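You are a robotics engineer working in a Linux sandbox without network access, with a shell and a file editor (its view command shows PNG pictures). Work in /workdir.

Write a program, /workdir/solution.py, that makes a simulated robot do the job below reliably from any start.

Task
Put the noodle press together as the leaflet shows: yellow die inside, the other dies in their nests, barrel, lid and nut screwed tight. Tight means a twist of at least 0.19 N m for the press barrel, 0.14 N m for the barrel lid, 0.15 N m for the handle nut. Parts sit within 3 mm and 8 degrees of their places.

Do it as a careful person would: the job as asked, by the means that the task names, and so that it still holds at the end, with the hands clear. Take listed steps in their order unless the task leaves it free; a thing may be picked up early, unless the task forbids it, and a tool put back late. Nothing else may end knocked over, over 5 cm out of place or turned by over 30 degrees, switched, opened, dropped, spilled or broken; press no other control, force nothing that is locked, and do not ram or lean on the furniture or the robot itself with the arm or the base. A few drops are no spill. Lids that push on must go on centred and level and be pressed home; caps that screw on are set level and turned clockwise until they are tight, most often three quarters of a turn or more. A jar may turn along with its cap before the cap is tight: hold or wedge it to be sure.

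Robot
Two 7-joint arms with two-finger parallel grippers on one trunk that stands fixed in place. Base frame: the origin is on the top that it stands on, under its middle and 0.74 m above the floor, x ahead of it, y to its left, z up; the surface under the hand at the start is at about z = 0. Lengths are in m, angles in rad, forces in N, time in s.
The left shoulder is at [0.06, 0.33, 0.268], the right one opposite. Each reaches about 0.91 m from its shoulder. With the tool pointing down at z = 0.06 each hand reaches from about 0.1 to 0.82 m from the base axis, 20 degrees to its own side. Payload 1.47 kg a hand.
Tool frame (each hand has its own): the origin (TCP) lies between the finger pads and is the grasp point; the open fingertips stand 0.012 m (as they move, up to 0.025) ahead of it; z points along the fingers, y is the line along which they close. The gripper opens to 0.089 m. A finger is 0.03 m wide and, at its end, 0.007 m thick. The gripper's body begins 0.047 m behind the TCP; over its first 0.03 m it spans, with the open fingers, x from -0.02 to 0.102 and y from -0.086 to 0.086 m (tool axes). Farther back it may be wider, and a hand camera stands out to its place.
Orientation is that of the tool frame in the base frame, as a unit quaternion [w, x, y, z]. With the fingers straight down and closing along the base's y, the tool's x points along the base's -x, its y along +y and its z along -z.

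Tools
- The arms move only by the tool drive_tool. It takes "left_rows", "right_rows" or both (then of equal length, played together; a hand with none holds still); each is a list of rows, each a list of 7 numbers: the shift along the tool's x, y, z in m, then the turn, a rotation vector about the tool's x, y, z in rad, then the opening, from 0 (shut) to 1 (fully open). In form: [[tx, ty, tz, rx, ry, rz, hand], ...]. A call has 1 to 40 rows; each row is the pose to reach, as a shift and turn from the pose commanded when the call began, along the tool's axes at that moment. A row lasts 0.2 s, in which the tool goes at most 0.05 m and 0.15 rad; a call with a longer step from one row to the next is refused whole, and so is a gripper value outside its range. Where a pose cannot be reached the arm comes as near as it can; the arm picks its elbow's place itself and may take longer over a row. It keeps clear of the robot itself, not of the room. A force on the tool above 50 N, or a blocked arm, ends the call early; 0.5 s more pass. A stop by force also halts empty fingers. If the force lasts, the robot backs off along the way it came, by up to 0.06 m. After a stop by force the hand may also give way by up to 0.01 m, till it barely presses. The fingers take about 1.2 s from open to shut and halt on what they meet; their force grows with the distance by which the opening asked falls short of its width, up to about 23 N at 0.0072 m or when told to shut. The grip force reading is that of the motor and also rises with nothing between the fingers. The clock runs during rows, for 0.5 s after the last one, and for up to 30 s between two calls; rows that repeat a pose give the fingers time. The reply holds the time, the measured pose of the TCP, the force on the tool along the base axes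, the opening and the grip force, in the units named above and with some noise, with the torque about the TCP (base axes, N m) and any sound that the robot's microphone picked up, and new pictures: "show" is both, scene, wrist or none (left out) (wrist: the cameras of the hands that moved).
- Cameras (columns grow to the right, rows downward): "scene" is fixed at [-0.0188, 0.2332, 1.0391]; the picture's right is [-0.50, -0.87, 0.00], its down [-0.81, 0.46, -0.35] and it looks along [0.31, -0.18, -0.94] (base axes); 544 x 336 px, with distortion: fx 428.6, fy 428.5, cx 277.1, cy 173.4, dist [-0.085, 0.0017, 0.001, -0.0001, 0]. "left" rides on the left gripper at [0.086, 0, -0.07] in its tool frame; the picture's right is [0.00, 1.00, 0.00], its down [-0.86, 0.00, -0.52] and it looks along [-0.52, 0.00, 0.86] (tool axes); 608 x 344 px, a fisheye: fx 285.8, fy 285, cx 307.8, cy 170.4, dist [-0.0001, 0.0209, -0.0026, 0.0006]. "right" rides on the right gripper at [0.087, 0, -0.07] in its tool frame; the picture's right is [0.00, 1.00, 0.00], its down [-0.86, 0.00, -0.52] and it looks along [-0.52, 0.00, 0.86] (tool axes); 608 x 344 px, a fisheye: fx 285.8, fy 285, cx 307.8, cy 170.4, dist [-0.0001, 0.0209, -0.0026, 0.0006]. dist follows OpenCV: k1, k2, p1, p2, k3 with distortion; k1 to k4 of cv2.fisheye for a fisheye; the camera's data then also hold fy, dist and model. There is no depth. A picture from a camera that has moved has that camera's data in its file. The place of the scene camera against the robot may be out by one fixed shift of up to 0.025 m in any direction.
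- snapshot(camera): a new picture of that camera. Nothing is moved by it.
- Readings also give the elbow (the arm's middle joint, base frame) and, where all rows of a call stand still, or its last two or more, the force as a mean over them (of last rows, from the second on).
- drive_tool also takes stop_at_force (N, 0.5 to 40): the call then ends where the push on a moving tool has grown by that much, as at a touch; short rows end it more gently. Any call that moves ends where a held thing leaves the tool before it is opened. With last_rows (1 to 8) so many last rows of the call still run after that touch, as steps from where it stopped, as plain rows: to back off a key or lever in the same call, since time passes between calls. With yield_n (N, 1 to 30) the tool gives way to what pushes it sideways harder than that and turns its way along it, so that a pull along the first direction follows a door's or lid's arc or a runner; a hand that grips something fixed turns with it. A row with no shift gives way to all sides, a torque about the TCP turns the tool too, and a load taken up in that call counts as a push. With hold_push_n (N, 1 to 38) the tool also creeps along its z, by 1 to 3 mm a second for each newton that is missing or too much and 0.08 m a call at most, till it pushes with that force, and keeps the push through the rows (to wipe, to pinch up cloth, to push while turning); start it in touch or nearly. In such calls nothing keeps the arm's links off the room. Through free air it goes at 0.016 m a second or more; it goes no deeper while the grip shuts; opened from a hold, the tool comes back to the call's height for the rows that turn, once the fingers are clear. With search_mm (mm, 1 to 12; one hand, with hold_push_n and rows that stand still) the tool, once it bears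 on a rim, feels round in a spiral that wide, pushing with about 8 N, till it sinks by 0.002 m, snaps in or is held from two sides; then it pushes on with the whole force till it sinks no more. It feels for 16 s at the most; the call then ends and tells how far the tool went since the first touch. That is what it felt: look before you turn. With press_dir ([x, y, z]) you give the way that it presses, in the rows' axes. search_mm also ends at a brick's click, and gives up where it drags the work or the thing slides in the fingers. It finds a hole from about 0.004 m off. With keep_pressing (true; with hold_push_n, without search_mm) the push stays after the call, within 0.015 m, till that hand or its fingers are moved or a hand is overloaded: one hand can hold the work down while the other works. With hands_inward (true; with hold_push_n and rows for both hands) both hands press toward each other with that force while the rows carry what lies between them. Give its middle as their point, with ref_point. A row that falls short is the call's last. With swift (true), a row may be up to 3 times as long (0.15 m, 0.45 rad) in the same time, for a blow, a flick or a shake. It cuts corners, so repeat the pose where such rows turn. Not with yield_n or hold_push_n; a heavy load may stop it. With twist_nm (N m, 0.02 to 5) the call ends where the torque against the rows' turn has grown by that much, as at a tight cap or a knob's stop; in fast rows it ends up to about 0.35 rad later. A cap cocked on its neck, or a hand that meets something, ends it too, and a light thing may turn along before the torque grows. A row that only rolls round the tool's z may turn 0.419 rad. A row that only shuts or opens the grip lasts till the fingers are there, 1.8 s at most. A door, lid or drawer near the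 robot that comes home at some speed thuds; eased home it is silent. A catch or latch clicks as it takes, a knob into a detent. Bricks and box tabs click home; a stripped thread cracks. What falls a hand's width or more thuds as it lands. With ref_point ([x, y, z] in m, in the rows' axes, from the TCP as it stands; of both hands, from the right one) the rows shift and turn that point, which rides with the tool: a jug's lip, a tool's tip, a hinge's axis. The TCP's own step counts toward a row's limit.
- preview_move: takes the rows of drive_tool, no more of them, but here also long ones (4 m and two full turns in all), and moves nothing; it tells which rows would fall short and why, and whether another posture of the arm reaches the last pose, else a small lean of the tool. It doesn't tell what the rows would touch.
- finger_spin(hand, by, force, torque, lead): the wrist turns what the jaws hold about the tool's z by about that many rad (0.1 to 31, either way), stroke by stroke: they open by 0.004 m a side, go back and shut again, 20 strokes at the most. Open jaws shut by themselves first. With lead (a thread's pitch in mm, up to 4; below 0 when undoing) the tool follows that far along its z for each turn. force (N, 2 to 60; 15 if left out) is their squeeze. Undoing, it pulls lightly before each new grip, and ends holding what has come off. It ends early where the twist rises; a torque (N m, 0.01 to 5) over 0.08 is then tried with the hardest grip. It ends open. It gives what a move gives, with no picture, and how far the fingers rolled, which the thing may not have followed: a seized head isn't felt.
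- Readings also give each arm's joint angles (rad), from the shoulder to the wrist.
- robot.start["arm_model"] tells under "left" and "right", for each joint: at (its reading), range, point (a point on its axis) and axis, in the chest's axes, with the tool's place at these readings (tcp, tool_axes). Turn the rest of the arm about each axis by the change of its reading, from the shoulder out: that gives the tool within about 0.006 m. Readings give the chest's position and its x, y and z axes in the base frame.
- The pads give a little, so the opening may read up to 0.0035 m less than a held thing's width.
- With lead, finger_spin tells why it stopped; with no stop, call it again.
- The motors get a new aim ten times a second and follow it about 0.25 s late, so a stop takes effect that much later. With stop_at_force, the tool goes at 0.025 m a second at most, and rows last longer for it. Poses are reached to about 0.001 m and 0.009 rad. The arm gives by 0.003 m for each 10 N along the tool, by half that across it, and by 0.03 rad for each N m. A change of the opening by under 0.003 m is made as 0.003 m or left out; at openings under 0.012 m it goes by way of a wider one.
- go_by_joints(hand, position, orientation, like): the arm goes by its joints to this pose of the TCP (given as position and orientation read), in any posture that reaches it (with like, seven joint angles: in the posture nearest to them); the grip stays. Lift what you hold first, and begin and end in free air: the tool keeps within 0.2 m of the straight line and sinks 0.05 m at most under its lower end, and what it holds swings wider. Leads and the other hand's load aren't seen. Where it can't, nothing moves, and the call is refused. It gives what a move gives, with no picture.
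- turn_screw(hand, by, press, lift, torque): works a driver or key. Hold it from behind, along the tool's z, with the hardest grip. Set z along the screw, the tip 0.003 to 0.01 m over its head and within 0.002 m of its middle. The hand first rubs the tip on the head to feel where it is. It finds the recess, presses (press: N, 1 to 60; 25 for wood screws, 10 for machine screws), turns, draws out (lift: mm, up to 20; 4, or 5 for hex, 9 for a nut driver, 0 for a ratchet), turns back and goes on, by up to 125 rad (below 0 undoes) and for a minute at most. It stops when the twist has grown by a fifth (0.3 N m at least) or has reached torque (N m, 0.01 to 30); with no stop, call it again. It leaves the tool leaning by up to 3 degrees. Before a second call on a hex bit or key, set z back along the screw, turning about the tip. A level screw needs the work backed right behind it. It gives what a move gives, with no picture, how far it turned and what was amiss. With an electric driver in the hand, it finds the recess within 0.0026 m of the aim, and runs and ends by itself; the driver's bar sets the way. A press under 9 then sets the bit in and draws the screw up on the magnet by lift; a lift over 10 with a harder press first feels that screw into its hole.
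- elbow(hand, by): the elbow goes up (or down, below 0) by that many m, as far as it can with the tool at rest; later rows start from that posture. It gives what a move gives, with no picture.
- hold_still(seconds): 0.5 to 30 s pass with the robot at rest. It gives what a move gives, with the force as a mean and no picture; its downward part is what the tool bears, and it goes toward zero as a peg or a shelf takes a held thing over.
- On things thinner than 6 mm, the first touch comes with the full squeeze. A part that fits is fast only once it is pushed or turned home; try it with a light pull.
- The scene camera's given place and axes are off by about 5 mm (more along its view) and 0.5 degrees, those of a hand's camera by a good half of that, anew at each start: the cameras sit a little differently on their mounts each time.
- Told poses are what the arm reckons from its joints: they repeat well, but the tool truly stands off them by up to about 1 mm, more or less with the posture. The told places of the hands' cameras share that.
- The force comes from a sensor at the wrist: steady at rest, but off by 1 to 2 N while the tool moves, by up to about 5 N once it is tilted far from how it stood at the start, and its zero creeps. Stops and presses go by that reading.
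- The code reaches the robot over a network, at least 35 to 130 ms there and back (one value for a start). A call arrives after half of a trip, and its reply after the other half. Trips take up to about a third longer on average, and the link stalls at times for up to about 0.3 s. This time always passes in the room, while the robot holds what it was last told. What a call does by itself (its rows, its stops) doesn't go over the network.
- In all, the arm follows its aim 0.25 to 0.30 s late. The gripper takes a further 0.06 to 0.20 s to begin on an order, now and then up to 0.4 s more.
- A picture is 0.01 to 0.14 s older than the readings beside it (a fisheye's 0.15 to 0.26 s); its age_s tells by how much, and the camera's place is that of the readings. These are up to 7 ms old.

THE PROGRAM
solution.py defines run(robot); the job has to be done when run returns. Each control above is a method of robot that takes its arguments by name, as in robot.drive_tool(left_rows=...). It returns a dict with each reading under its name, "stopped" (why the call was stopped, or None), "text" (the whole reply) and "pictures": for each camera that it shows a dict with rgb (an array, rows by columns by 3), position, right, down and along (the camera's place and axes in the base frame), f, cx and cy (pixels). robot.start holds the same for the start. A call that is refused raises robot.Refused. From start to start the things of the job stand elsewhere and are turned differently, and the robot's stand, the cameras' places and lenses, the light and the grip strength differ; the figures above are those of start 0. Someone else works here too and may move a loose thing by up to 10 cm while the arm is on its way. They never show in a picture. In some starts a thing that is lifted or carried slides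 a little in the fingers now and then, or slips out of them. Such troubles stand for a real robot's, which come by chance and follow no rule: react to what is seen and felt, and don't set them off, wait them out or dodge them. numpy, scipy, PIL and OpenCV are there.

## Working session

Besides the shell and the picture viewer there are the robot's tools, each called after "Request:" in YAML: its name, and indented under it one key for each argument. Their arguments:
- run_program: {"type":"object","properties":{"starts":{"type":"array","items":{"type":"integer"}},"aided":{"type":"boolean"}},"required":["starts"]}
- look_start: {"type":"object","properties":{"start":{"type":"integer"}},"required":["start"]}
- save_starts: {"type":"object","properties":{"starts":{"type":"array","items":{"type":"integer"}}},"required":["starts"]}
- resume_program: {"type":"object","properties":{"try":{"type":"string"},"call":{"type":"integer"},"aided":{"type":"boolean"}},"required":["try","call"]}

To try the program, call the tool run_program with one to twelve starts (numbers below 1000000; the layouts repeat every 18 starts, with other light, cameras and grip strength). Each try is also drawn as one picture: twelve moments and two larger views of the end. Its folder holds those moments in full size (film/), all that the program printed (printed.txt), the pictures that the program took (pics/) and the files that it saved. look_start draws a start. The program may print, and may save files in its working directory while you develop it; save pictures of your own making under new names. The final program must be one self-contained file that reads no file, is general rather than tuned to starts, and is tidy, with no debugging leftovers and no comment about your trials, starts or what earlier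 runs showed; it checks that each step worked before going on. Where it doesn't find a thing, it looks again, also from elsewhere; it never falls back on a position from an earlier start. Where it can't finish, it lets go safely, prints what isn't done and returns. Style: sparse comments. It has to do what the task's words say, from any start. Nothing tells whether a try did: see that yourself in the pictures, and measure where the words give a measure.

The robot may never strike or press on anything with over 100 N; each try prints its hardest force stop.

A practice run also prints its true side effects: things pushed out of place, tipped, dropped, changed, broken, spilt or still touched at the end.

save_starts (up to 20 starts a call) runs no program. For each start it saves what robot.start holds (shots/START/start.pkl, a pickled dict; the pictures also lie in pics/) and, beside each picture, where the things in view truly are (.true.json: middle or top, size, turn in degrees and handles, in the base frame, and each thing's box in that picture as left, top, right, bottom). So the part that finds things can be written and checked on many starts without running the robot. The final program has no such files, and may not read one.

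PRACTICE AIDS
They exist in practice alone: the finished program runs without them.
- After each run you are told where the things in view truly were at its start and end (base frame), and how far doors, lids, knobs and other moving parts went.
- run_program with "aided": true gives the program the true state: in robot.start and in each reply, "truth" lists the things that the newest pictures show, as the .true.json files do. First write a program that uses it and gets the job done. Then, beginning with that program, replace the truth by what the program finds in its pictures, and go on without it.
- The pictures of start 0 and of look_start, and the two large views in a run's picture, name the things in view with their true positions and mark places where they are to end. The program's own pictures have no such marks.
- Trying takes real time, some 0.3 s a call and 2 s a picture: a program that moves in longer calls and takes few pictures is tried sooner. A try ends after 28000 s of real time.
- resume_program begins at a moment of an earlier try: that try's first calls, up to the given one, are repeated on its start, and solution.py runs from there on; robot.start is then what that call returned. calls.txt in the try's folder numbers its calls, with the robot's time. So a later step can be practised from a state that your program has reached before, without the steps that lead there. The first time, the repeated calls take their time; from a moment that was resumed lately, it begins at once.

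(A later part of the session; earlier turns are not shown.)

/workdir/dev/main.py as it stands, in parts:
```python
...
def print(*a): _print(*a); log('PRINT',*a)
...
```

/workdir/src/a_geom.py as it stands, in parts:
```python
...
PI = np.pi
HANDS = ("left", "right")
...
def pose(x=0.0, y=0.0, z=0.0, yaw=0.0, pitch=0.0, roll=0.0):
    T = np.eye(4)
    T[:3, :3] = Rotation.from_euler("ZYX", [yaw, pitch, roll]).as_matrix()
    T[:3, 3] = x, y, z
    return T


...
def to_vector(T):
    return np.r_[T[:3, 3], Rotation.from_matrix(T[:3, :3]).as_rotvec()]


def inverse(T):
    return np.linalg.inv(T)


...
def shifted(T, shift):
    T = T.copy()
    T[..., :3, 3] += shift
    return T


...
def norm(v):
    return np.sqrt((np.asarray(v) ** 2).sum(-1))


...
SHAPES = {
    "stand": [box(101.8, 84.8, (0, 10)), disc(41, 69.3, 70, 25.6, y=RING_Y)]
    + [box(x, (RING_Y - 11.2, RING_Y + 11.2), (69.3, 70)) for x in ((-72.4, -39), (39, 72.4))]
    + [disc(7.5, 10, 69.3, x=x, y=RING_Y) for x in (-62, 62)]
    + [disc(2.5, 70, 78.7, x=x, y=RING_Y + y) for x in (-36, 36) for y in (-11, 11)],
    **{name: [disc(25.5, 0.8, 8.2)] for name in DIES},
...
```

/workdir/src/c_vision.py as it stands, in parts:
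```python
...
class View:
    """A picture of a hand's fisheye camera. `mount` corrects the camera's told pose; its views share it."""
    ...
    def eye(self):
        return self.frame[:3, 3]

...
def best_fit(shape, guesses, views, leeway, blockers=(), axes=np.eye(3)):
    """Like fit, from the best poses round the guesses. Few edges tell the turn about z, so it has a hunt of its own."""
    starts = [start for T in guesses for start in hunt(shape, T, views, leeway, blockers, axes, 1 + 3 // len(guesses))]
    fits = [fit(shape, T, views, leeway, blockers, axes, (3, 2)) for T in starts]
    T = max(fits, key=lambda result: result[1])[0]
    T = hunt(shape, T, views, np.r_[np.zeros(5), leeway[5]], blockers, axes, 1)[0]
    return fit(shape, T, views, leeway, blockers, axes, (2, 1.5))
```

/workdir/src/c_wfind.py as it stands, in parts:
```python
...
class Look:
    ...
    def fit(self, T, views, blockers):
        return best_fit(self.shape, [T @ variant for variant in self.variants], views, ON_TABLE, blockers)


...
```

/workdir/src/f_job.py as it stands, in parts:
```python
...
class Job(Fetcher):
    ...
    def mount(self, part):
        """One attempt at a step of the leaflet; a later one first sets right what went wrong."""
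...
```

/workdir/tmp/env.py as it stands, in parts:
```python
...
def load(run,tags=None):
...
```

```bash
cd /workdir && cat > tmp/h2.py <<'EOF'
exec(open('/workdir/tmp/env.py').read())
rng=np.random.default_rng(1)
S=SHAPES['stand']; LEE=(0.01, 0.01, 0.0005, 0.002, 0.002, 0.05)
def A(T,own,mount):
    mount[:]=np.eye(4); return fit(S,T,own,LEE,reaches=(8,5,3,2,1.5),mount=mount)
def B(T,own,mount):
    mount[:]=np.eye(4)
    guesses=[best_fit(S,[T],[v],(0.008,0.008,0,0,0,0.04))[0] for v in own]
    mean=shifted(guesses[0],np.mean(guesses,0)[:3,3]-guesses[0][:3,3])
    out=[]
    for g in [mean]+guesses:
        T,s=A(g,own,mount); out.append((s,T,mount.copy()))
    B.all=[round(o[0],2) for o in out]; B.g=[(1000*(g-B.true)[:2,3]).round().astype(int).tolist() for g in guesses]
    s,T,mount[:]=max(out,key=lambda o:o[0]); return T,s
files=sorted(glob.glob('/tmp/cal/*.pkl'))[int(sys.argv[1])::int(sys.argv[2])]
for f in files:
    D=pickle.load(open(f,'rb')); true=B.true=D['true']; V=[]
    for d in D['views']:
        v=View.__new__(View); v.__dict__.update(d); V.append(v)
    for h in HANDS:
        own=[v for v in V if v.hand==h]; mount=np.eye(4)
        for v in own: v.mount=mount
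        T,s0=A(true,own,mount); ref=mount.copy()
        line=f'{os.path.basename(f)[:-4]} {h[0]} ref {s0:.2f} {(1000*to_vector(ref)).round().astype(int).tolist()}'
        for d in (None,0.015):
            a=rng.uniform(0,2*PI); T0=D['first'] if d is None else shifted(true,d*np.array([np.cos(a),np.sin(a),0]))@pose(yaw=rng.normal()*0.03)
            _,sa=A(T0,own,mount); t=time.time(); Tb,sb=B(T0,own,mount)
            line+=f' | A {sa:.2f} B {sb:.2f} {B.all} dm={1000*norm(to_vector(inverse(ref)@mount)[:3]):.1f}'+(' BAD' if sb<s0-0.04 else '')
        print(line,round(time.time()-t,1),flush=True)
EOF
(OMP_NUM_THREADS=1 timeout 560 python tmp/h2.py 0 4 > /tmp/h2a.txt 2>&1 & OMP_NUM_THREADS=1 timeout 560 python tmp/h2.py 3 4 > /tmp/h2b.txt 2>&1; wait); sed 's/np.float64//g; s/[()]//g' /tmp/h2a.txt /tmp/h2b.txt
```

```text
029_start7 l ref 0.61 [4, 1, 3, -1, 7, 3] | A 0.62 B 0.62 [0.61, 0.61, 0.61, 0.62, 0.31] dm=0.0 | A 0.14 B 0.62 [0.61, 0.62, 0.61, 0.62, 0.31] dm=0.0 1.5
029_start7 r ref 0.70 [-2, -3, -1, 0, 3, 2] | A 0.70 B 0.70 [0.7, 0.7, 0.7, 0.7, 0.7] dm=0.0 | A 0.20 B 0.70 [0.7, 0.7, 0.7, 0.7, 0.69] dm=0.0 1.5
030_start4 l ref 0.71 [0, -1, 0, -1, 8, 5] | A 0.71 B 0.71 [0.71, 0.71, 0.71, 0.71, 0.71] dm=0.0 | A 0.27 B 0.71 [0.71, 0.71, 0.71, 0.71, 0.71] dm=0.0 1.6
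030_start4 r ref 0.68 [1, 3, 0, -1, -2, -2] | A 0.68 B 0.68 [0.68, 0.67, 0.68, 0.68, 0.68] dm=0.0 | A 0.15 B 0.68 [0.68, 0.68, 0.68, 0.68, 0.68] dm=0.0 1.5
031_start14 l ref 0.64 [3, 2, 4, -8, -2, -2] | A 0.64 B 0.64 [0.64, 0.64, 0.64, 0.64, 0.64] dm=0.0 | A 0.26 B 0.64 [0.64, 0.64, 0.64, 0.64, 0.64] dm=0.0 1.5
031_start14 r ref 0.60 [2, 0, 1, -7, -1, -2] | A 0.60 B 0.60 [0.6, 0.6, 0.6, 0.6, 0.6] dm=0.0 | A 0.21 B 0.60 [0.6, 0.6, 0.6, 0.6, 0.6] dm=0.0 1.5
031_start9 l ref 0.69 [-1, 0, -2, 2, 0, 0] | A 0.69 B 0.69 [0.69, 0.69, 0.69, 0.69, 0.69] dm=0.0 | A 0.15 B 0.69 [0.69, 0.69, 0.69, 0.69, 0.69] dm=0.0 1.4
031_start9 r ref 0.65 [0, 0, 5, -3, 2, 1] | A 0.65 B 0.65 [0.65, 0.65, 0.65, 0.65, 0.65] dm=0.0 | A 0.13 B 0.65 [0.65, 0.65, 0.65, 0.65, 0.65] dm=0.0 1.4
032_start30 l ref 0.61 [-1, 1, -1, 0, 1, 1] | A 0.61 B 0.62 [0.61, 0.62, 0.61, 0.62, 0.61] dm=0.0 | A 0.22 B 0.62 [0.62, 0.61, 0.61, 0.61, 0.62] dm=0.0 1.4
032_start30 r ref 0.62 [-2, 2, -2, -7, 0, 1] | A 0.62 B 0.62 [0.62, 0.62, 0.62, 0.62, 0.62] dm=0.0 | A 0.13 B 0.62 [0.62, 0.62, 0.62, 0.62, 0.62] dm=0.0 1.4
033_start14 l ref 0.64 [2, 1, 4, -10, -1, -1] | A 0.64 B 0.64 [0.64, 0.64, 0.64, 0.64, 0.64] dm=0.0 | A 0.30 B 0.64 [0.64, 0.64, 0.64, 0.64, 0.64] dm=0.0 1.4
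033_start14 r ref 0.60 [2, 0, 1, -7, -1, -1] | A 0.60 B 0.60 [0.6, 0.6, 0.6, 0.6, 0.6] dm=0.0 | A 0.15 B 0.60 [0.6, 0.6, 0.6, 0.6, 0.6] dm=0.0 1.5
033_start8 l ref 0.66 [0, -1, -3, -3, -2, -1] | A 0.66 B 0.66 [0.66, 0.66, 0.66, 0.66, 0.66] dm=0.0 | A 0.20 B 0.66 [0.66, 0.66, 0.66, 0.66, 0.66] dm=0.0 1.4
033_start8 r ref 0.68 [1, -1, -5, -10, 0, 0] | A 0.68 B 0.68 [0.68, 0.68, 0.68, 0.68, 0.68] dm=0.0 | A 0.16 B 0.68 [0.68, 0.68, 0.68, 0.68, 0.68] dm=0.0 1.5
035_start8 l ref 0.67 [0, 0, -3, -2, -1, 0] | A 0.67 B 0.67 [0.67, 0.67, 0.67, 0.67, 0.67] dm=0.0 | A 0.15 B 0.67 [0.67, 0.67, 0.67, 0.67, 0.67] dm=0.0 1.4
035_start8 r ref 0.68 [1, -1, -5, -10, 1, 0] | A 0.68 B 0.68 [0.68, 0.68, 0.68, 0.68, 0.68] dm=0.0 | A 0.18 B 0.68 [0.68, 0.68, 0.68, 0.68, 0.68] dm=0.0 1.5
037_start12 l ref 0.73 [0, -2, -4, -1, 4, 2] | A 0.73 B 0.73 [0.73, 0.73, 0.73, 0.73, 0.73] dm=0.0 | A 0.19 B 0.73 [0.73, 0.73, 0.73, 0.73, 0.73] dm=0.0 1.5
037_start12 r ref 0.71 [2, 1, 1, -7, 1, 0] | A 0.71 B 0.71 [0.71, 0.71, 0.71, 0.71, 0.71] dm=0.0 | A 0.16 B 0.71 [0.71, 0.7, 0.71, 0.71, 0.71] dm=0.0 1.5
041_start105 l ref 0.72 [1, 2, -3, -2, -1, -1] | A 0.72 B 0.72 [0.72, 0.72, 0.72, 0.72, 0.72] dm=0.0 | A 0.15 B 0.72 [0.72, 0.72, 0.72, 0.72, 0.72] dm=0.0 1.5
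041_start105 r ref 0.74 [-1, -1, -4, -3, 2, 1] | A 0.74 B 0.74 [0.74, 0.74, 0.74, 0.74, 0.74] dm=0.0 | A 0.29 B 0.74 [0.74, 0.74, 0.74, 0.74, 0.74] dm=0.0 1.7
042_start106 l ref 0.56 [0, 1, -1, 2, 2, 1] | A 0.56 B 0.56 [0.56, 0.56, 0.56, 0.56, 0.56] dm=0.0 | A 0.12 B 0.56 [0.56, 0.56, 0.56, 0.56, 0.56] dm=0.0 1.7
042_start106 r ref 0.75 [1, 0, 0, -4, 6, 3] | A 0.75 B 0.75 [0.75, 0.75, 0.75, 0.75, 0.75] dm=0.0 | A 0.27 B 0.75 [0.75, 0.75, 0.75, 0.75, 0.75] dm=0.0 1.7
044_start110 l ref 0.69 [-1, -1, -3, -2, -2, -1] | A 0.69 B 0.69 [0.69, 0.69, 0.69, 0.69, 0.69] dm=0.0 | A 0.23 B 0.69 [0.69, 0.69, 0.69, 0.69, 0.69] dm=0.0 1.7
044_start110 r ref 0.69 [-2, 3, -5, -8, -1, 0] | A 0.69 B 0.69 [0.69, 0.69, 0.69, 0.49, 0.69] dm=0.0 | A 0.21 B 0.69 [0.69, 0.69, 0.69, 0.69, 0.69] dm=0.0 1.7
044_start114 l ref 0.68 [1, 1, 4, -3, 2, 1] | A 0.68 B 0.68 [0.68, 0.68, 0.68, 0.68, 0.68] dm=0.0 | A 0.13 B 0.68 [0.68, 0.68, 0.68, 0.68, 0.68] dm=0.0 1.6
044_start114 r ref 0.68 [3, 0, -1, 0, 2, 0] | A 0.68 B 0.68 [0.68, 0.68, 0.68, 0.68, 0.68] dm=0.0 | A 0.26 B 0.68 [0.68, 0.68, 0.68, 0.68, 0.68] dm=0.0 1.5
046_start118 l ref 0.67 [0, -1, -4, -3, 2, 1] | A 0.67 B 0.67 [0.67, 0.66, 0.66, 0.67, 0.67] dm=0.0 | A 0.20 B 0.67 [0.67, 0.67, 0.66, 0.67, 0.67] dm=0.0 1.5
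046_start118 r ref 0.69 [-2, 4, -6, -1, 2, 2] | A 0.69 B 0.69 [0.69, 0.69, 0.69, 0.69, 0.69] dm=0.0 | A 0.13 B 0.69 [0.69, 0.69, 0.69, 0.69, 0.69] dm=0.1 1.6
030_start3 l ref 0.71 [0, -2, 0, 1, 5, 3] | A 0.71 B 0.71 [0.71, 0.71, 0.71, 0.71, 0.71] dm=0.0 | A 0.16 B 0.71 [0.71, 0.71, 0.71, 0.71, 0.71] dm=0.0 1.5
030_start3 r ref 0.67 [2, 0, -6, -2, 1, 0] | A 0.67 B 0.67 [0.67, 0.67, 0.67, 0.67, 0.67] dm=0.0 | A 0.19 B 0.67 [0.67, 0.67, 0.67, 0.67, 0.67] dm=0.0 1.5
031_start1 l ref 0.61 [2, 1, 2, -4, 3, 0] | A 0.61 B 0.61 [0.61, 0.61, 0.61, 0.61, 0.61] dm=0.0 | A 0.14 B 0.61 [0.61, 0.61, 0.61, 0.61, 0.61] dm=0.0 1.5
031_start1 r ref 0.70 [2, 2, -1, -5, 0, -1] | A 0.70 B 0.70 [0.7, 0.7, 0.7, 0.7, 0.7] dm=0.0 | A 0.18 B 0.70 [0.7, 0.7, 0.7, 0.7, 0.7] dm=0.0 1.5
031_start3 l ref 0.69 [0, -1, 0, 2, 4, 2] | A 0.69 B 0.69 [0.69, 0.69, 0.69, 0.69, 0.69] dm=0.0 | A 0.18 B 0.69 [0.69, 0.69, 0.69, 0.69, 0.69] dm=0.0 1.4
031_start3 r ref 0.66 [2, 0, -6, -3, 2, 0] | A 0.66 B 0.66 [0.66, 0.66, 0.66, 0.66, 0.66] dm=0.0 | A 0.22 B 0.66 [0.66, 0.66, 0.66, 0.66, 0.66] dm=0.0 1.4
032_start29 l ref 0.67 [2, 1, -3, -5, 3, 1] | A 0.67 B 0.67 [0.67, 0.67, 0.67, 0.67, 0.67] dm=0.0 | A 0.20 B 0.67 [0.67, 0.67, 0.67, 0.67, 0.67] dm=0.0 1.5
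032_start29 r ref 0.68 [-1, -3, 0, -1, -1, 0] | A 0.68 B 0.68 [0.68, 0.68, 0.68, 0.68, 0.68] dm=0.0 | A 0.27 B 0.68 [0.68, 0.68, 0.68, 0.68, 0.68] dm=0.0 1.5
033_start10 l ref 0.66 [-3, 1, 3, -2, -3, -1] | A 0.66 B 0.66 [0.66, 0.66, 0.66, 0.66, 0.66] dm=0.0 | A 0.11 B 0.66 [0.66, 0.66, 0.66, 0.66, 0.66] dm=0.0 1.6
033_start10 r ref 0.68 [1, 1, -4, -4, -3, -2] | A 0.68 B 0.68 [0.68, 0.68, 0.68, 0.68, 0.68] dm=0.0 | A 0.14 B 0.68 [0.68, 0.68, 0.68, 0.68, 0.68] dm=0.0 1.5
033_start24 l ref 0.65 [-2, -1, -5, 1, 0, 0] | A 0.65 B 0.65 [0.65, 0.65, 0.65, 0.65, 0.65] dm=0.0 | A 0.13 B 0.65 [0.65, 0.65, 0.65, 0.65, 0.65] dm=0.0 1.5
033_start24 r ref 0.74 [0, 2, -5, 0, -1, -1] | A 0.74 B 0.74 [0.74, 0.74, 0.74, 0.74, 0.74] dm=0.0 | A 0.28 B 0.74 [0.74, 0.74, 0.74, 0.74, 0.74] dm=0.0 1.5
035_start6 l ref 0.63 [3, 2, -1, 4, -2, -2] | A 0.63 B 0.63 [0.63, 0.63, 0.63, 0.63, 0.63] dm=0.0 | A 0.23 B 0.63 [0.63, 0.63, 0.63, 0.63, 0.63] dm=0.0 1.5
035_start6 r ref 0.73 [-1, 1, 5, -1, -1, 0] | A 0.72 B 0.73 [0.73, 0.73, 0.73, 0.72, 0.73] dm=0.0 | A 0.14 B 0.73 [0.73, 0.73, 0.73, 0.73, 0.73] dm=0.0 1.4
036_start9 l ref 0.71 [-1, 0, -2, 1, 0, 0] | A 0.71 B 0.71 [0.71, 0.71, 0.71, 0.71, 0.71] dm=0.0 | A 0.19 B 0.71 [0.71, 0.71, 0.71, 0.71, 0.71] dm=0.0 1.5
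036_start9 r ref 0.65 [0, 0, 5, -2, 2, 1] | A 0.65 B 0.65 [0.65, 0.65, 0.65, 0.64, 0.65] dm=0.0 | A 0.12 B 0.65 [0.65, 0.65, 0.65, 0.65, 0.64] dm=0.0 1.5
041_start101 l ref 0.65 [-1, 0, -5, -1, 2, 1] | A 0.65 B 0.65 [0.65, 0.65, 0.65, 0.65, 0.65] dm=0.0 | A 0.14 B 0.65 [0.65, 0.65, 0.65, 0.65, 0.65] dm=0.0 1.4
041_start101 r ref 0.69 [2, 0, 1, -5, 1, 0] | A 0.69 B 0.69 [0.69, 0.69, 0.69, 0.69, 0.69] dm=0.0 | A 0.14 B 0.69 [0.69, 0.69, 0.69, 0.69, 0.69] dm=0.0 1.5
042_start104 l ref 0.68 [1, -2, 2, 1, 4, 2] | A 0.68 B 0.68 [0.68, 0.68, 0.68, 0.68, 0.68] dm=0.0 | A 0.13 B 0.68 [0.68, 0.68, 0.68, 0.68, 0.68] dm=0.0 1.5
042_start104 r ref 0.66 [0, 1, -2, -2, 1, 1] | A 0.66 B 0.66 [0.66, 0.66, 0.66, 0.66, 0.66] dm=0.0 | A 0.23 B 0.66 [0.66, 0.66, 0.66, 0.66, 0.66] dm=0.0 1.6
044_start109 l ref 0.63 [-2, 4, 1, 0, 1, 1] | A 0.63 B 0.63 [0.63, 0.63, 0.63, 0.63, 0.63] dm=0.0 | A 0.12 B 0.63 [0.63, 0.63, 0.63, 0.63, 0.63] dm=0.0 1.7
044_start109 r ref 0.65 [0, 1, -2, -4, -1, -1] | A 0.65 B 0.65 [0.65, 0.65, 0.65, 0.65, 0.65] dm=0.0 | A 0.20 B 0.65 [0.65, 0.65, 0.65, 0.65, 0.65] dm=0.0 1.6
044_start113 l ref 0.55 [1, 3, -2, -3, 5, 2] | A 0.55 B 0.55 [0.55, 0.55, 0.55, 0.55, 0.55] dm=0.0 | A 0.11 B 0.55 [0.55, 0.55, 0.55, 0.55, 0.55] dm=0.0 1.7
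044_start113 r ref 0.71 [2, -1, -7, 0, 4, 1] | A 0.71 B 0.71 [0.71, 0.71, 0.71, 0.71, 0.71] dm=0.0 | A 0.28 B 0.71 [0.71, 0.71, 0.71, 0.71, 0.71] dm=0.1 1.6
046_start117 l ref 0.58 [2, -4, 2, -3, -1, -1] | A 0.58 B 0.58 [0.58, 0.58, 0.58, 0.58, 0.58] dm=0.0 | A 0.21 B 0.58 [0.58, 0.58, 0.58, 0.58, 0.58] dm=0.0 1.6
046_start117 r ref 0.75 [-1, -2, -7, 0, -2, -1] | A 0.75 B 0.75 [0.75, 0.75, 0.75, 0.75, 0.75] dm=0.0 | A 0.16 B 0.75 [0.75, 0.75, 0.75, 0.75, 0.75] dm=0.0 1.6
```

```bash
cd /workdir && cat tmp/ed.py && cat src/z_dev.py && cat mk.sh sl.sh
```

```text
def sub(path, old, new):
    path='/workdir/'+path; s=open(path).read(); assert s.count(old)==1, (path, s.count(old), old[:70]); open(path,'w').write(s.replace(old,new))
def between(path, a, b, new):
    path='/workdir/'+path; s=open(path).read(); i=s.index(a); j=s.index(b,i+1) if b else len(s); open(path,'w').write(s[:i]+new+s[j:])
A,V,W,D,E,F=('src/'+n+'.py' for n in('a_geom','c_vision','c_wfind','d_rig','e_scene','f_job'))


import pickle, time, traceback
LOG=open('log.txt','w')
def log(*a): LOG.write(' '.join(map(str,a))+'\n'); LOG.flush()
np.set_printoptions(precision=4,suppress=True,linewidth=200)
NAMES={'press stand':'stand','thin noodle die':'yellow die','flat noodle die':'green die','thick noodle die':'orange die','wide noodle die':'blue die','die holder':'holder','barrel gasket':'gasket','press plunger':'plunger','buffer ring':'buffer ring','press handle':'handle','press barrel':'barrel','barrel lid':'lid','handle nut':'nut','leaflet':'leaflet','wooden rest':'rest'}
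def true_pose(t):
    n=NAMES[t['name']]; a=np.radians(t['yaw']); x,y,z=t['centre']
    if n=='barrel' and t['foot_top_z'][1]-t['foot_top_z'][0]<0.07: return pose(x,y,z,a,PI/2)@pose(z=-0.04)
    return pose(x,y,t['foot_top_z'][0],a)
class Spy:
    def __init__(s,robot):
        s.r=robot; s.Refused=robot.Refused; s.start=robot.start; s.n=0; s.truth={}; s.tag=''; s.f=open('views.pkl','wb'); s.note(s.start)
        pickle.dump({k:v for k,v in s.start.items() if k!='pictures'},s.f)
    def note(s,r):
        for t in r.get('truth') or []:
            if t['name'] in NAMES: s.truth[NAMES[t['name']]]=t
    def __getattr__(s,m):
        def f(**kw):
            s.n+=1; h=kw.get('hand') or ('left' if 'left_rows' in kw else 'right')
            try: r=getattr(s.r,m)(**kw)
            except s.Refused as e: log(f'#{s.n} {m} REFUSED {e}'); raise
            s.note(r)
            if h+'_position' in r:
                o={k:v for k,v in kw.items() if k not in('hand','position','orientation','like','left_rows','right_rows')}
                dq=f" dq={np.abs(np.array(kw['like'])-r[h+'_joint angles']).max():.3f}" if 'like' in kw else ''
                if 'like' in kw and np.abs(np.array(kw['like'])-r[h+'_joint angles']).max()>0.2: dq+=f" like={np.round(kw['like'],2).tolist()} got={np.round(r[h+'_joint angles'],2).tolist()}"
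                snd=[l for l in r['text'].split('\n') if l.startswith(('sound','fingers rolled','heard'))or 'thud' in l or 'crack' in l or 'felt' in l or 'first touch' in l]
                log(f"#{s.n} {m[:5]} {h[0]} t={r['t']} p={r[h+'_position']} F={r[h+'_ft_force']} w={r[h+'_grip_width']} g={r[h+'_grasp_force']} q7={r[h+'_joint angles'][6]} Tz={r[h+'_torque'][2]}{dq} {o or ''} {(r['stopped'] or '').replace('the force on the tool changed by as much as was asked; the commanded pose','FORCE')[:150]} {snd or ''}")
            if r.get('pictures'):
                pickle.dump(dict(n=s.n,tag=s.tag,state={k:v for k,v in r.items() if k not in('text','truth')},truth=dict(s.truth),seen=[NAMES.get(t['name']) for t in r.get('truth') or []]),s.f); s.f.flush()
            return r
        return f
#!/bin/bash
# mk.sh: final build; mk.sh FILE...: dev build with the given extra files
cd /workdir
if [ $# = 0 ]; then cat src/[a-y]_*.py > solution.py; else cat src/[a-y]_*.py src/z_dev.py "$@" > solution.py; fi
python -m py_compile solution.py
#!/bin/bash
grep -E "^(=====|DROP|SEARCH|PRINT|PUT|PICK|GOT${2:+|$2})" runs/$1/log.txt | grep -v CRASH | sed -e 's/, /,/g' -e 's/ \+/ /g' -e 's/ False$//' -e 's/ z=-\?0.0\/0 tilt=0.0\/0//' | cut -c1-100
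```

```bash
cd /workdir && cat src/d_rig.py
```

```text
# ---------------------------------------------------------------- moving

class NoWay(Trouble):
    """No free way was found; nothing has moved."""


class Refusal(Trouble):
    """The robot turned a call down."""


TRAVEL_HEIGHT, SELF_ROOM = 0.15, 0.028


class Spot:
    """A pose for one hand. `way` has the postures there and at `back` from it, between which the hand goes straight;
    `park` is the posture in which the other arm is to wait."""

    def __init__(self, hand, goal, back, way, park, cost, index):
        self.hand, self.goal, self.back, self.way = hand, goal, back, way
        self.park, self.cost, self.index = park, cost, index


class Rig:
    """The robot, what is known of the things round it, and collision-free moves among them."""

    def __init__(self, robot):
        self.robot, self.state = robot, robot.start
        chest = np.array(self.state["chest position"])
        self.arms = {hand: Arm(self.state["arm_model"][hand], chest) for hand in HANDS}
        self.parks = {hand: self.joints(hand)[None] for hand in HANDS}
        self.mounts = {hand: np.eye(4) for hand in HANDS}
        self.aim = {hand: self.tool(hand) for hand in HANDS}
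        self.opening = {hand: self.width(hand) for hand in HANDS}
        self.held, self.way_out = dict.fromkeys(HANDS), dict.fromkeys(HANDS)
        self.things, self.walls = {}, []
        self.attempt = 0

    def tool(self, hand):
        T = pose(*self.state[hand + "_position"])
        T[:3, :3] = Rotation.from_quat(np.roll(self.state[hand + "_orientation"], -1)).as_matrix()
        return T

    def joints(self, hand):
        return np.array(self.state[hand + "_joint angles"])

    def width(self, hand):
        return min(self.state[hand + "_grip_width"], MAX_WIDTH)

    def solids(self, ignore=()):
        return [s for name, T in self.things.items() if name not in ignore for s in placed(SHAPES[name], T)]

    def load(self, hand):
        return load_of(self.width(hand), *self.held[hand] or ())

    def body(self, hand, q=None, load=None):
        """Spheres of an arm, for the other one to keep off; the fingers may come close."""
        q, load = self.joints(hand) if q is None else q, self.load(hand) if load is None else load
        load = load - np.outer(load[:, 2] > -0.035, (0, 0, 0, SELF_ROOM))
        return np.concatenate(self.arms[hand].balls(np.atleast_2d(q), load), 1).reshape(-1, 4)

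    def view(self, hand):
        """The hand's picture in the last reply."""
        own, far = (self.arms[h].balls(self.joints(h)[None], hand_balls(self.width(h))) for h in (hand, other(hand)))
        balls = np.vstack([np.concatenate(own[:2] + far, 1)[0], MAST, *(arm.column for arm in self.arms.values())])
        return View(self.state["pictures"][hand], self.mounts[hand], self.tool(hand), self.width(hand), balls)

    def look(self, hand):
        self.drive(hand, np.zeros((1, 6)), show="wrist")
        return self.view(hand)

    def clearance(self, hand, q, load, solids, others):
        """The least room between this arm and the table, the solids, the other spheres and itself."""
        upper, fore, end = self.arms[hand].balls(q, load)
        balls = np.concatenate([upper, fore, end], 1)
        table = balls[..., 2] + np.where(balls[..., 3] < 0.013, 0.02, -0.004)
        gap = (np.minimum(distance(solids + self.walls, balls[..., :3]), table) - balls[..., 3]).min(1)
        moving, columns = balls[:, upper.shape[1]:], np.vstack([arm.column for arm in self.arms.values()])
        own = np.min([ball_gap(end, upper), ball_gap(end[:, 5:], fore[:, :-2]), ball_gap(moving, columns),
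                      ball_gap(balls, others), ball_gap(balls, MAST) + 0.02], 0)
        return np.minimum(gap, 2 * (own - SELF_ROOM))

    def spots(self, hand, goals, back, load, ignore=(), costs=0.0, others=None, sweep=0.0):
        """The goals that this hand can freely reach along -back, and roll on from by `sweep`; the best first."""
        arm, goals = self.arms[hand], np.array(goals)
        backs = np.broadcast_to(back, (len(goals), 3))
        park = self.park_for(other(hand), goals[:, :3, 3].mean(0)) if others is None else None
        others = self.body(other(hand), park) if others is None else others
        solids = self.solids(ignore)
        costs = costs + 0.5 * self.attempt * arm.random.random(len(goals))
        tries = 5 + min(300 // len(goals), 80)
        q, there = arm.postures(goals, tries)
        index = np.repeat(np.arange(len(goals)), tries)
        room, slack, first = np.full(len(q), np.inf), np.full(len(q), np.inf), q
        for share in np.linspace(0, 1, 4):
            keep = there & (room > 0) & (np.minimum(slack, arm.slack(q)) > 0.1)
            q, first, index, room, slack = q[keep], first[keep], index[keep], room[keep], slack[keep]
            if not len(q):
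                return []
            q, there = arm.follow(shifted(goals[index], share * backs[index]), q, 6)
            for roll in np.linspace(0, sweep, 5) if sweep and not share else [0]:
                rolled = q + np.r_[np.zeros(6), roll * arm.roll_sense]
                slack = np.minimum(slack, arm.slack(rolled))
                room = np.minimum(room, self.clearance(hand, rolled, load, solids, others))
        cost = (costs[index] + 3 * np.exp(-room / 0.004) + np.exp(-room / 0.02) + 2 * np.exp(-slack / 0.2)
                + 0.15 * q[:, 2] ** 2 + 0.25 * q[:, 4] ** 2 + 0.5 * np.maximum(1.2 - q[:, 3], 0))
        return [Spot(hand, goals[index[k]], backs[index[k]], np.array([first[k], q[k]]), park, cost[k], index[k])
                for k in np.argsort(cost) if there[k] and room[k] > 0 and slack[k] > 0.1]

    def route(self, hand, goal):
        """Postures from here to the goal posture, with free straight joint moves between them."""
        arm, load, others = self.arms[hand], self.load(hand), self.body(other(hand))
        solids = self.solids()
        ends = np.array([self.joints(hand), goal])
        tools = arm.forward(ends)[0]
        end_room = self.clearance(hand, ends, load, solids, others)

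        def lowest(T):
            return (carry(T, load[:, :3])[..., 2] - load[:, 3]).min(1)

        def free(q):
            T = arm.forward(q)[0]
            away = T[:, None, :3, 3] - tools[:, :3, 3]
            needed = np.minimum((end_room + 0.3 * norm(away)).min(1), room) - 0.002
            height = np.minimum((lowest(tools) + norm(away[..., :2])).min(1), TRAVEL_HEIGHT) - 0.01
            return (self.clearance(hand, q, load, solids, others) > needed) & (lowest(T) > height)

        def joined(a, b):
            return free(np.linspace(a, b, int(np.abs((a - b) * (1, 1, 1, 1, 0.6, 0.6, 0.3)).max() / 0.03) + 2)).all()

        nodes = ends
        for count, room in ((0, 0.035), (40, 0.035), (60, 0.018), (150, 0.012)):
            nodes = np.vstack([nodes, arm.waypoints(ends, count)])
            path = shortest_path(nodes[free(nodes) | (np.arange(len(nodes)) < 2)], joined)
            if path:
                return path
        raise NoWay(f"no free way for the {hand} arm")

    def call(self, method, **arguments):
        try:
            self.state = getattr(self.robot, method)(**arguments)
        except self.robot.Refused as refusal:
            raise Refusal(str(refusal)) from refusal
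        for hand in HANDS:
            if self.held[hand] and self.width(hand) < self.opening[hand] + 0.002:
                name, self.held[hand] = self.held[hand][0], None
                self.aim[hand] = self.tool(hand)
                fall = self.aim[hand][:3, 3] * np.linspace((1, 1, 0), (1, 1, 1), 50)
                landings = (distance(self.solids(["leaflet"]), fall) < 0.01) | (fall[:, 2] == 0)
                self.things[name] = pose(*fall[landings][-1])
                raise Trouble(f"the {name} slipped out")
        return self.state["stopped"]

    def travel(self, hand, goal):
        """Go to a posture through free air, in legs short enough to stay on the planned way."""
        self.withdraw(hand)
        path = self.route(hand, goal)
        for a, b in zip(path, path[1:]):
            legs = int(np.ceil(np.abs((a - b) * (1, 1, 1, 1, 0.7, 0.7, 0.2)).max() / 0.7 - 0.01))
            for q in np.linspace(a, b, legs + 1)[1:]:
                stopped = self.leg(hand, q)
                if stopped or self.arms[hand].apart(q, self.joints(hand)) > 0.06:
                    raise Trouble(f"the {hand} arm left its way ({stopped})")

    def leg(self, hand, q):
        way = self.arms[hand].forward(np.linspace(self.joints(hand), q, 41)[1:])[0]
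        quaternion = np.roll(Rotation.from_matrix(way[-1, :3, :3]).as_quat(), 1)
        try:
            stopped = self.call("go_by_joints", hand=hand, position=way[-1, :3, 3].tolist(),
                                orientation=quaternion.tolist(), like=q.tolist())
        except Refusal:
            # Joint moves keep wider of the robot than rows do.
            for part in (way[:20], way[20:]):
                if self.drive(hand, [to_vector(T) for T in inverse(self.aim[hand]) @ part]) or self.out_of_reach():
                    return "rows fell short"
            return None
        self.aim[hand] = self.tool(hand) if stopped else way[-1]
        return stopped

    def drive(self, hand, steps, **options):
        """Play (shift, turn) steps, given from the commanded pose."""
        rows = [[*map(float, step), self.opening[hand] / MAX_WIDTH] for step in steps]
        stopped = self.call("drive_tool", **{hand + "_rows": rows}, **options)
        astray = stopped or self.out_of_reach() or "hold_push_n" in options
        self.aim[hand] = self.tool(hand) if astray else self.aim[hand] @ from_vector(steps[-1])
        return stopped

    def out_of_reach(self):
        return "out of reach" in self.state["text"]

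    def line(self, hand, goal, step=0.03, touch=None):
        """Go straight to the goal; with `touch` (N), tell whether a touch ended the move."""
        options = {"stop_at_force": touch} if touch else {}
        for allowed in (1, 2):
            move = to_vector(inverse(self.aim[hand]) @ goal)
            count = min(int(max(norm(move[:3]) / step, norm(move[3:]) / 0.12)) + 1, 40)
            stopped = self.drive(hand, np.linspace(0, 1, count + 1)[1:, None] * move, **options)
            if stopped and not touch:
                break
            miss = to_vector(inverse(self.tool(hand)) @ goal)
            if stopped or norm(miss[:3]) < 0.002 * allowed and norm(miss[3:]) < 0.02 * allowed:
                return bool(stopped)
            self.aim[hand] = self.tool(hand)
        raise Trouble(f"the {hand} hand fell short ({stopped})")

    def jaws(self, hand, width):
        self.opening[hand] = float(np.clip(width, 0, MAX_WIDTH))
        self.drive(hand, np.zeros((1, 6)))
        return self.width(hand)

    def go(self, spot):
        hand, idle = spot.hand, other(spot.hand)
        self.withdraw(hand)
        parked = self.arms[idle].apart(self.parks[idle], self.joints(idle)).min() < 0.05
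        if spot.park is not None and not (parked and ball_gap(self.body(hand, spot.way), self.body(idle)) > 0.09):
            try:
                self.park(idle, spot.park)
            except NoWay:
                self.park(hand)
                self.park(idle, spot.park)
        self.travel(hand, spot.way[1])
        self.way_out[hand] = spot.goal[:3, 3] + spot.back

    def withdraw(self, hand):
        """Back straight out to where the last approach began."""
        point, self.way_out[hand] = self.way_out[hand], None
        if point is not None and norm(point - self.aim[hand][:3, 3]) > 0.003:
            self.line(hand, shifted(self.aim[hand], point - self.aim[hand][:3, 3]))

    def choose_parks(self):
        """Each arm waits folded, out to its own side and off the wall."""
        for hand, arm in self.arms.items():
            bearings = np.radians([77, 95, 115, 135, 155, 172]) * np.sign(arm.base[1])
            q = np.vstack([arm.folded(bearings, radius, 0.38, 0) for radius in (0.3, 0.45)])
            room = self.clearance(hand, q, hand_balls(MAX_WIDTH), self.solids(), MAST)
            self.parks[hand] = q[room >= min(room.max(), 0.04)]

    def park_for(self, hand, point):
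        """The first waiting posture that keeps well off the air over a point."""
        air = np.array([(*point[:2], z, 0) for z in np.arange(0.1, 0.6, 0.05)])
        gaps = ball_gap(np.concatenate(self.arms[hand].balls(self.parks[hand], self.load(hand)), 1), air)
        return self.parks[hand][np.argmax(np.minimum(gaps, 0.2))]

    def park(self, hand, posture=None):
        """Go to this waiting posture, or else to the one with the most room."""
        if posture is None:
            room = self.clearance(hand, self.parks[hand], self.load(hand), [], self.body(other(hand)))
            posture = self.parks[hand][np.argmax(np.minimum(room, 0.1))]
        if self.arms[hand].apart(posture, self.joints(hand)) > 0.05:
            self.travel(hand, posture)


def other(hand):
    return HANDS[hand == "left"]


def shortest_path(stops, joined):
    """From the first of the postures to the second, over pairs that are `joined`; that is tried only when needed."""
    length = norm((stops[:, None] - stops) * (1, 1, 0.7, 0.7, 0.5, 0.5, 0.2)) + 0.1
    if len(stops) > 20:
        length = length ** 2
    tried = set()
    for _ in range(200):
        before = dijkstra(length, indices=0, return_predecessors=True)[1]
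        if before[1] < 0:
            break
        path = [1]
        while path[0]:
            path.insert(0, before[path[0]])
        for a, b in set(zip(path, path[1:])) - tried:
            if not joined(stops[a], stops[b]):
                length[a, b] = length[b, a] = np.inf
                break
            tried.add((a, b))
        else:
            for k in range(len(path) - 2, 0, -1):
                if joined(stops[path[k - 1]], stops[path[k + 1]]):
                    del path[k]
            return list(stops[path])
    return None


def load_of(width, name=None, grip=None):
    """Spheres of a hand and of the thing that it holds at the pose `grip`."""
    return np.vstack([hand_balls(width)] + ([balls_of(placed(SHAPES[name], grip))] if name else []))
```

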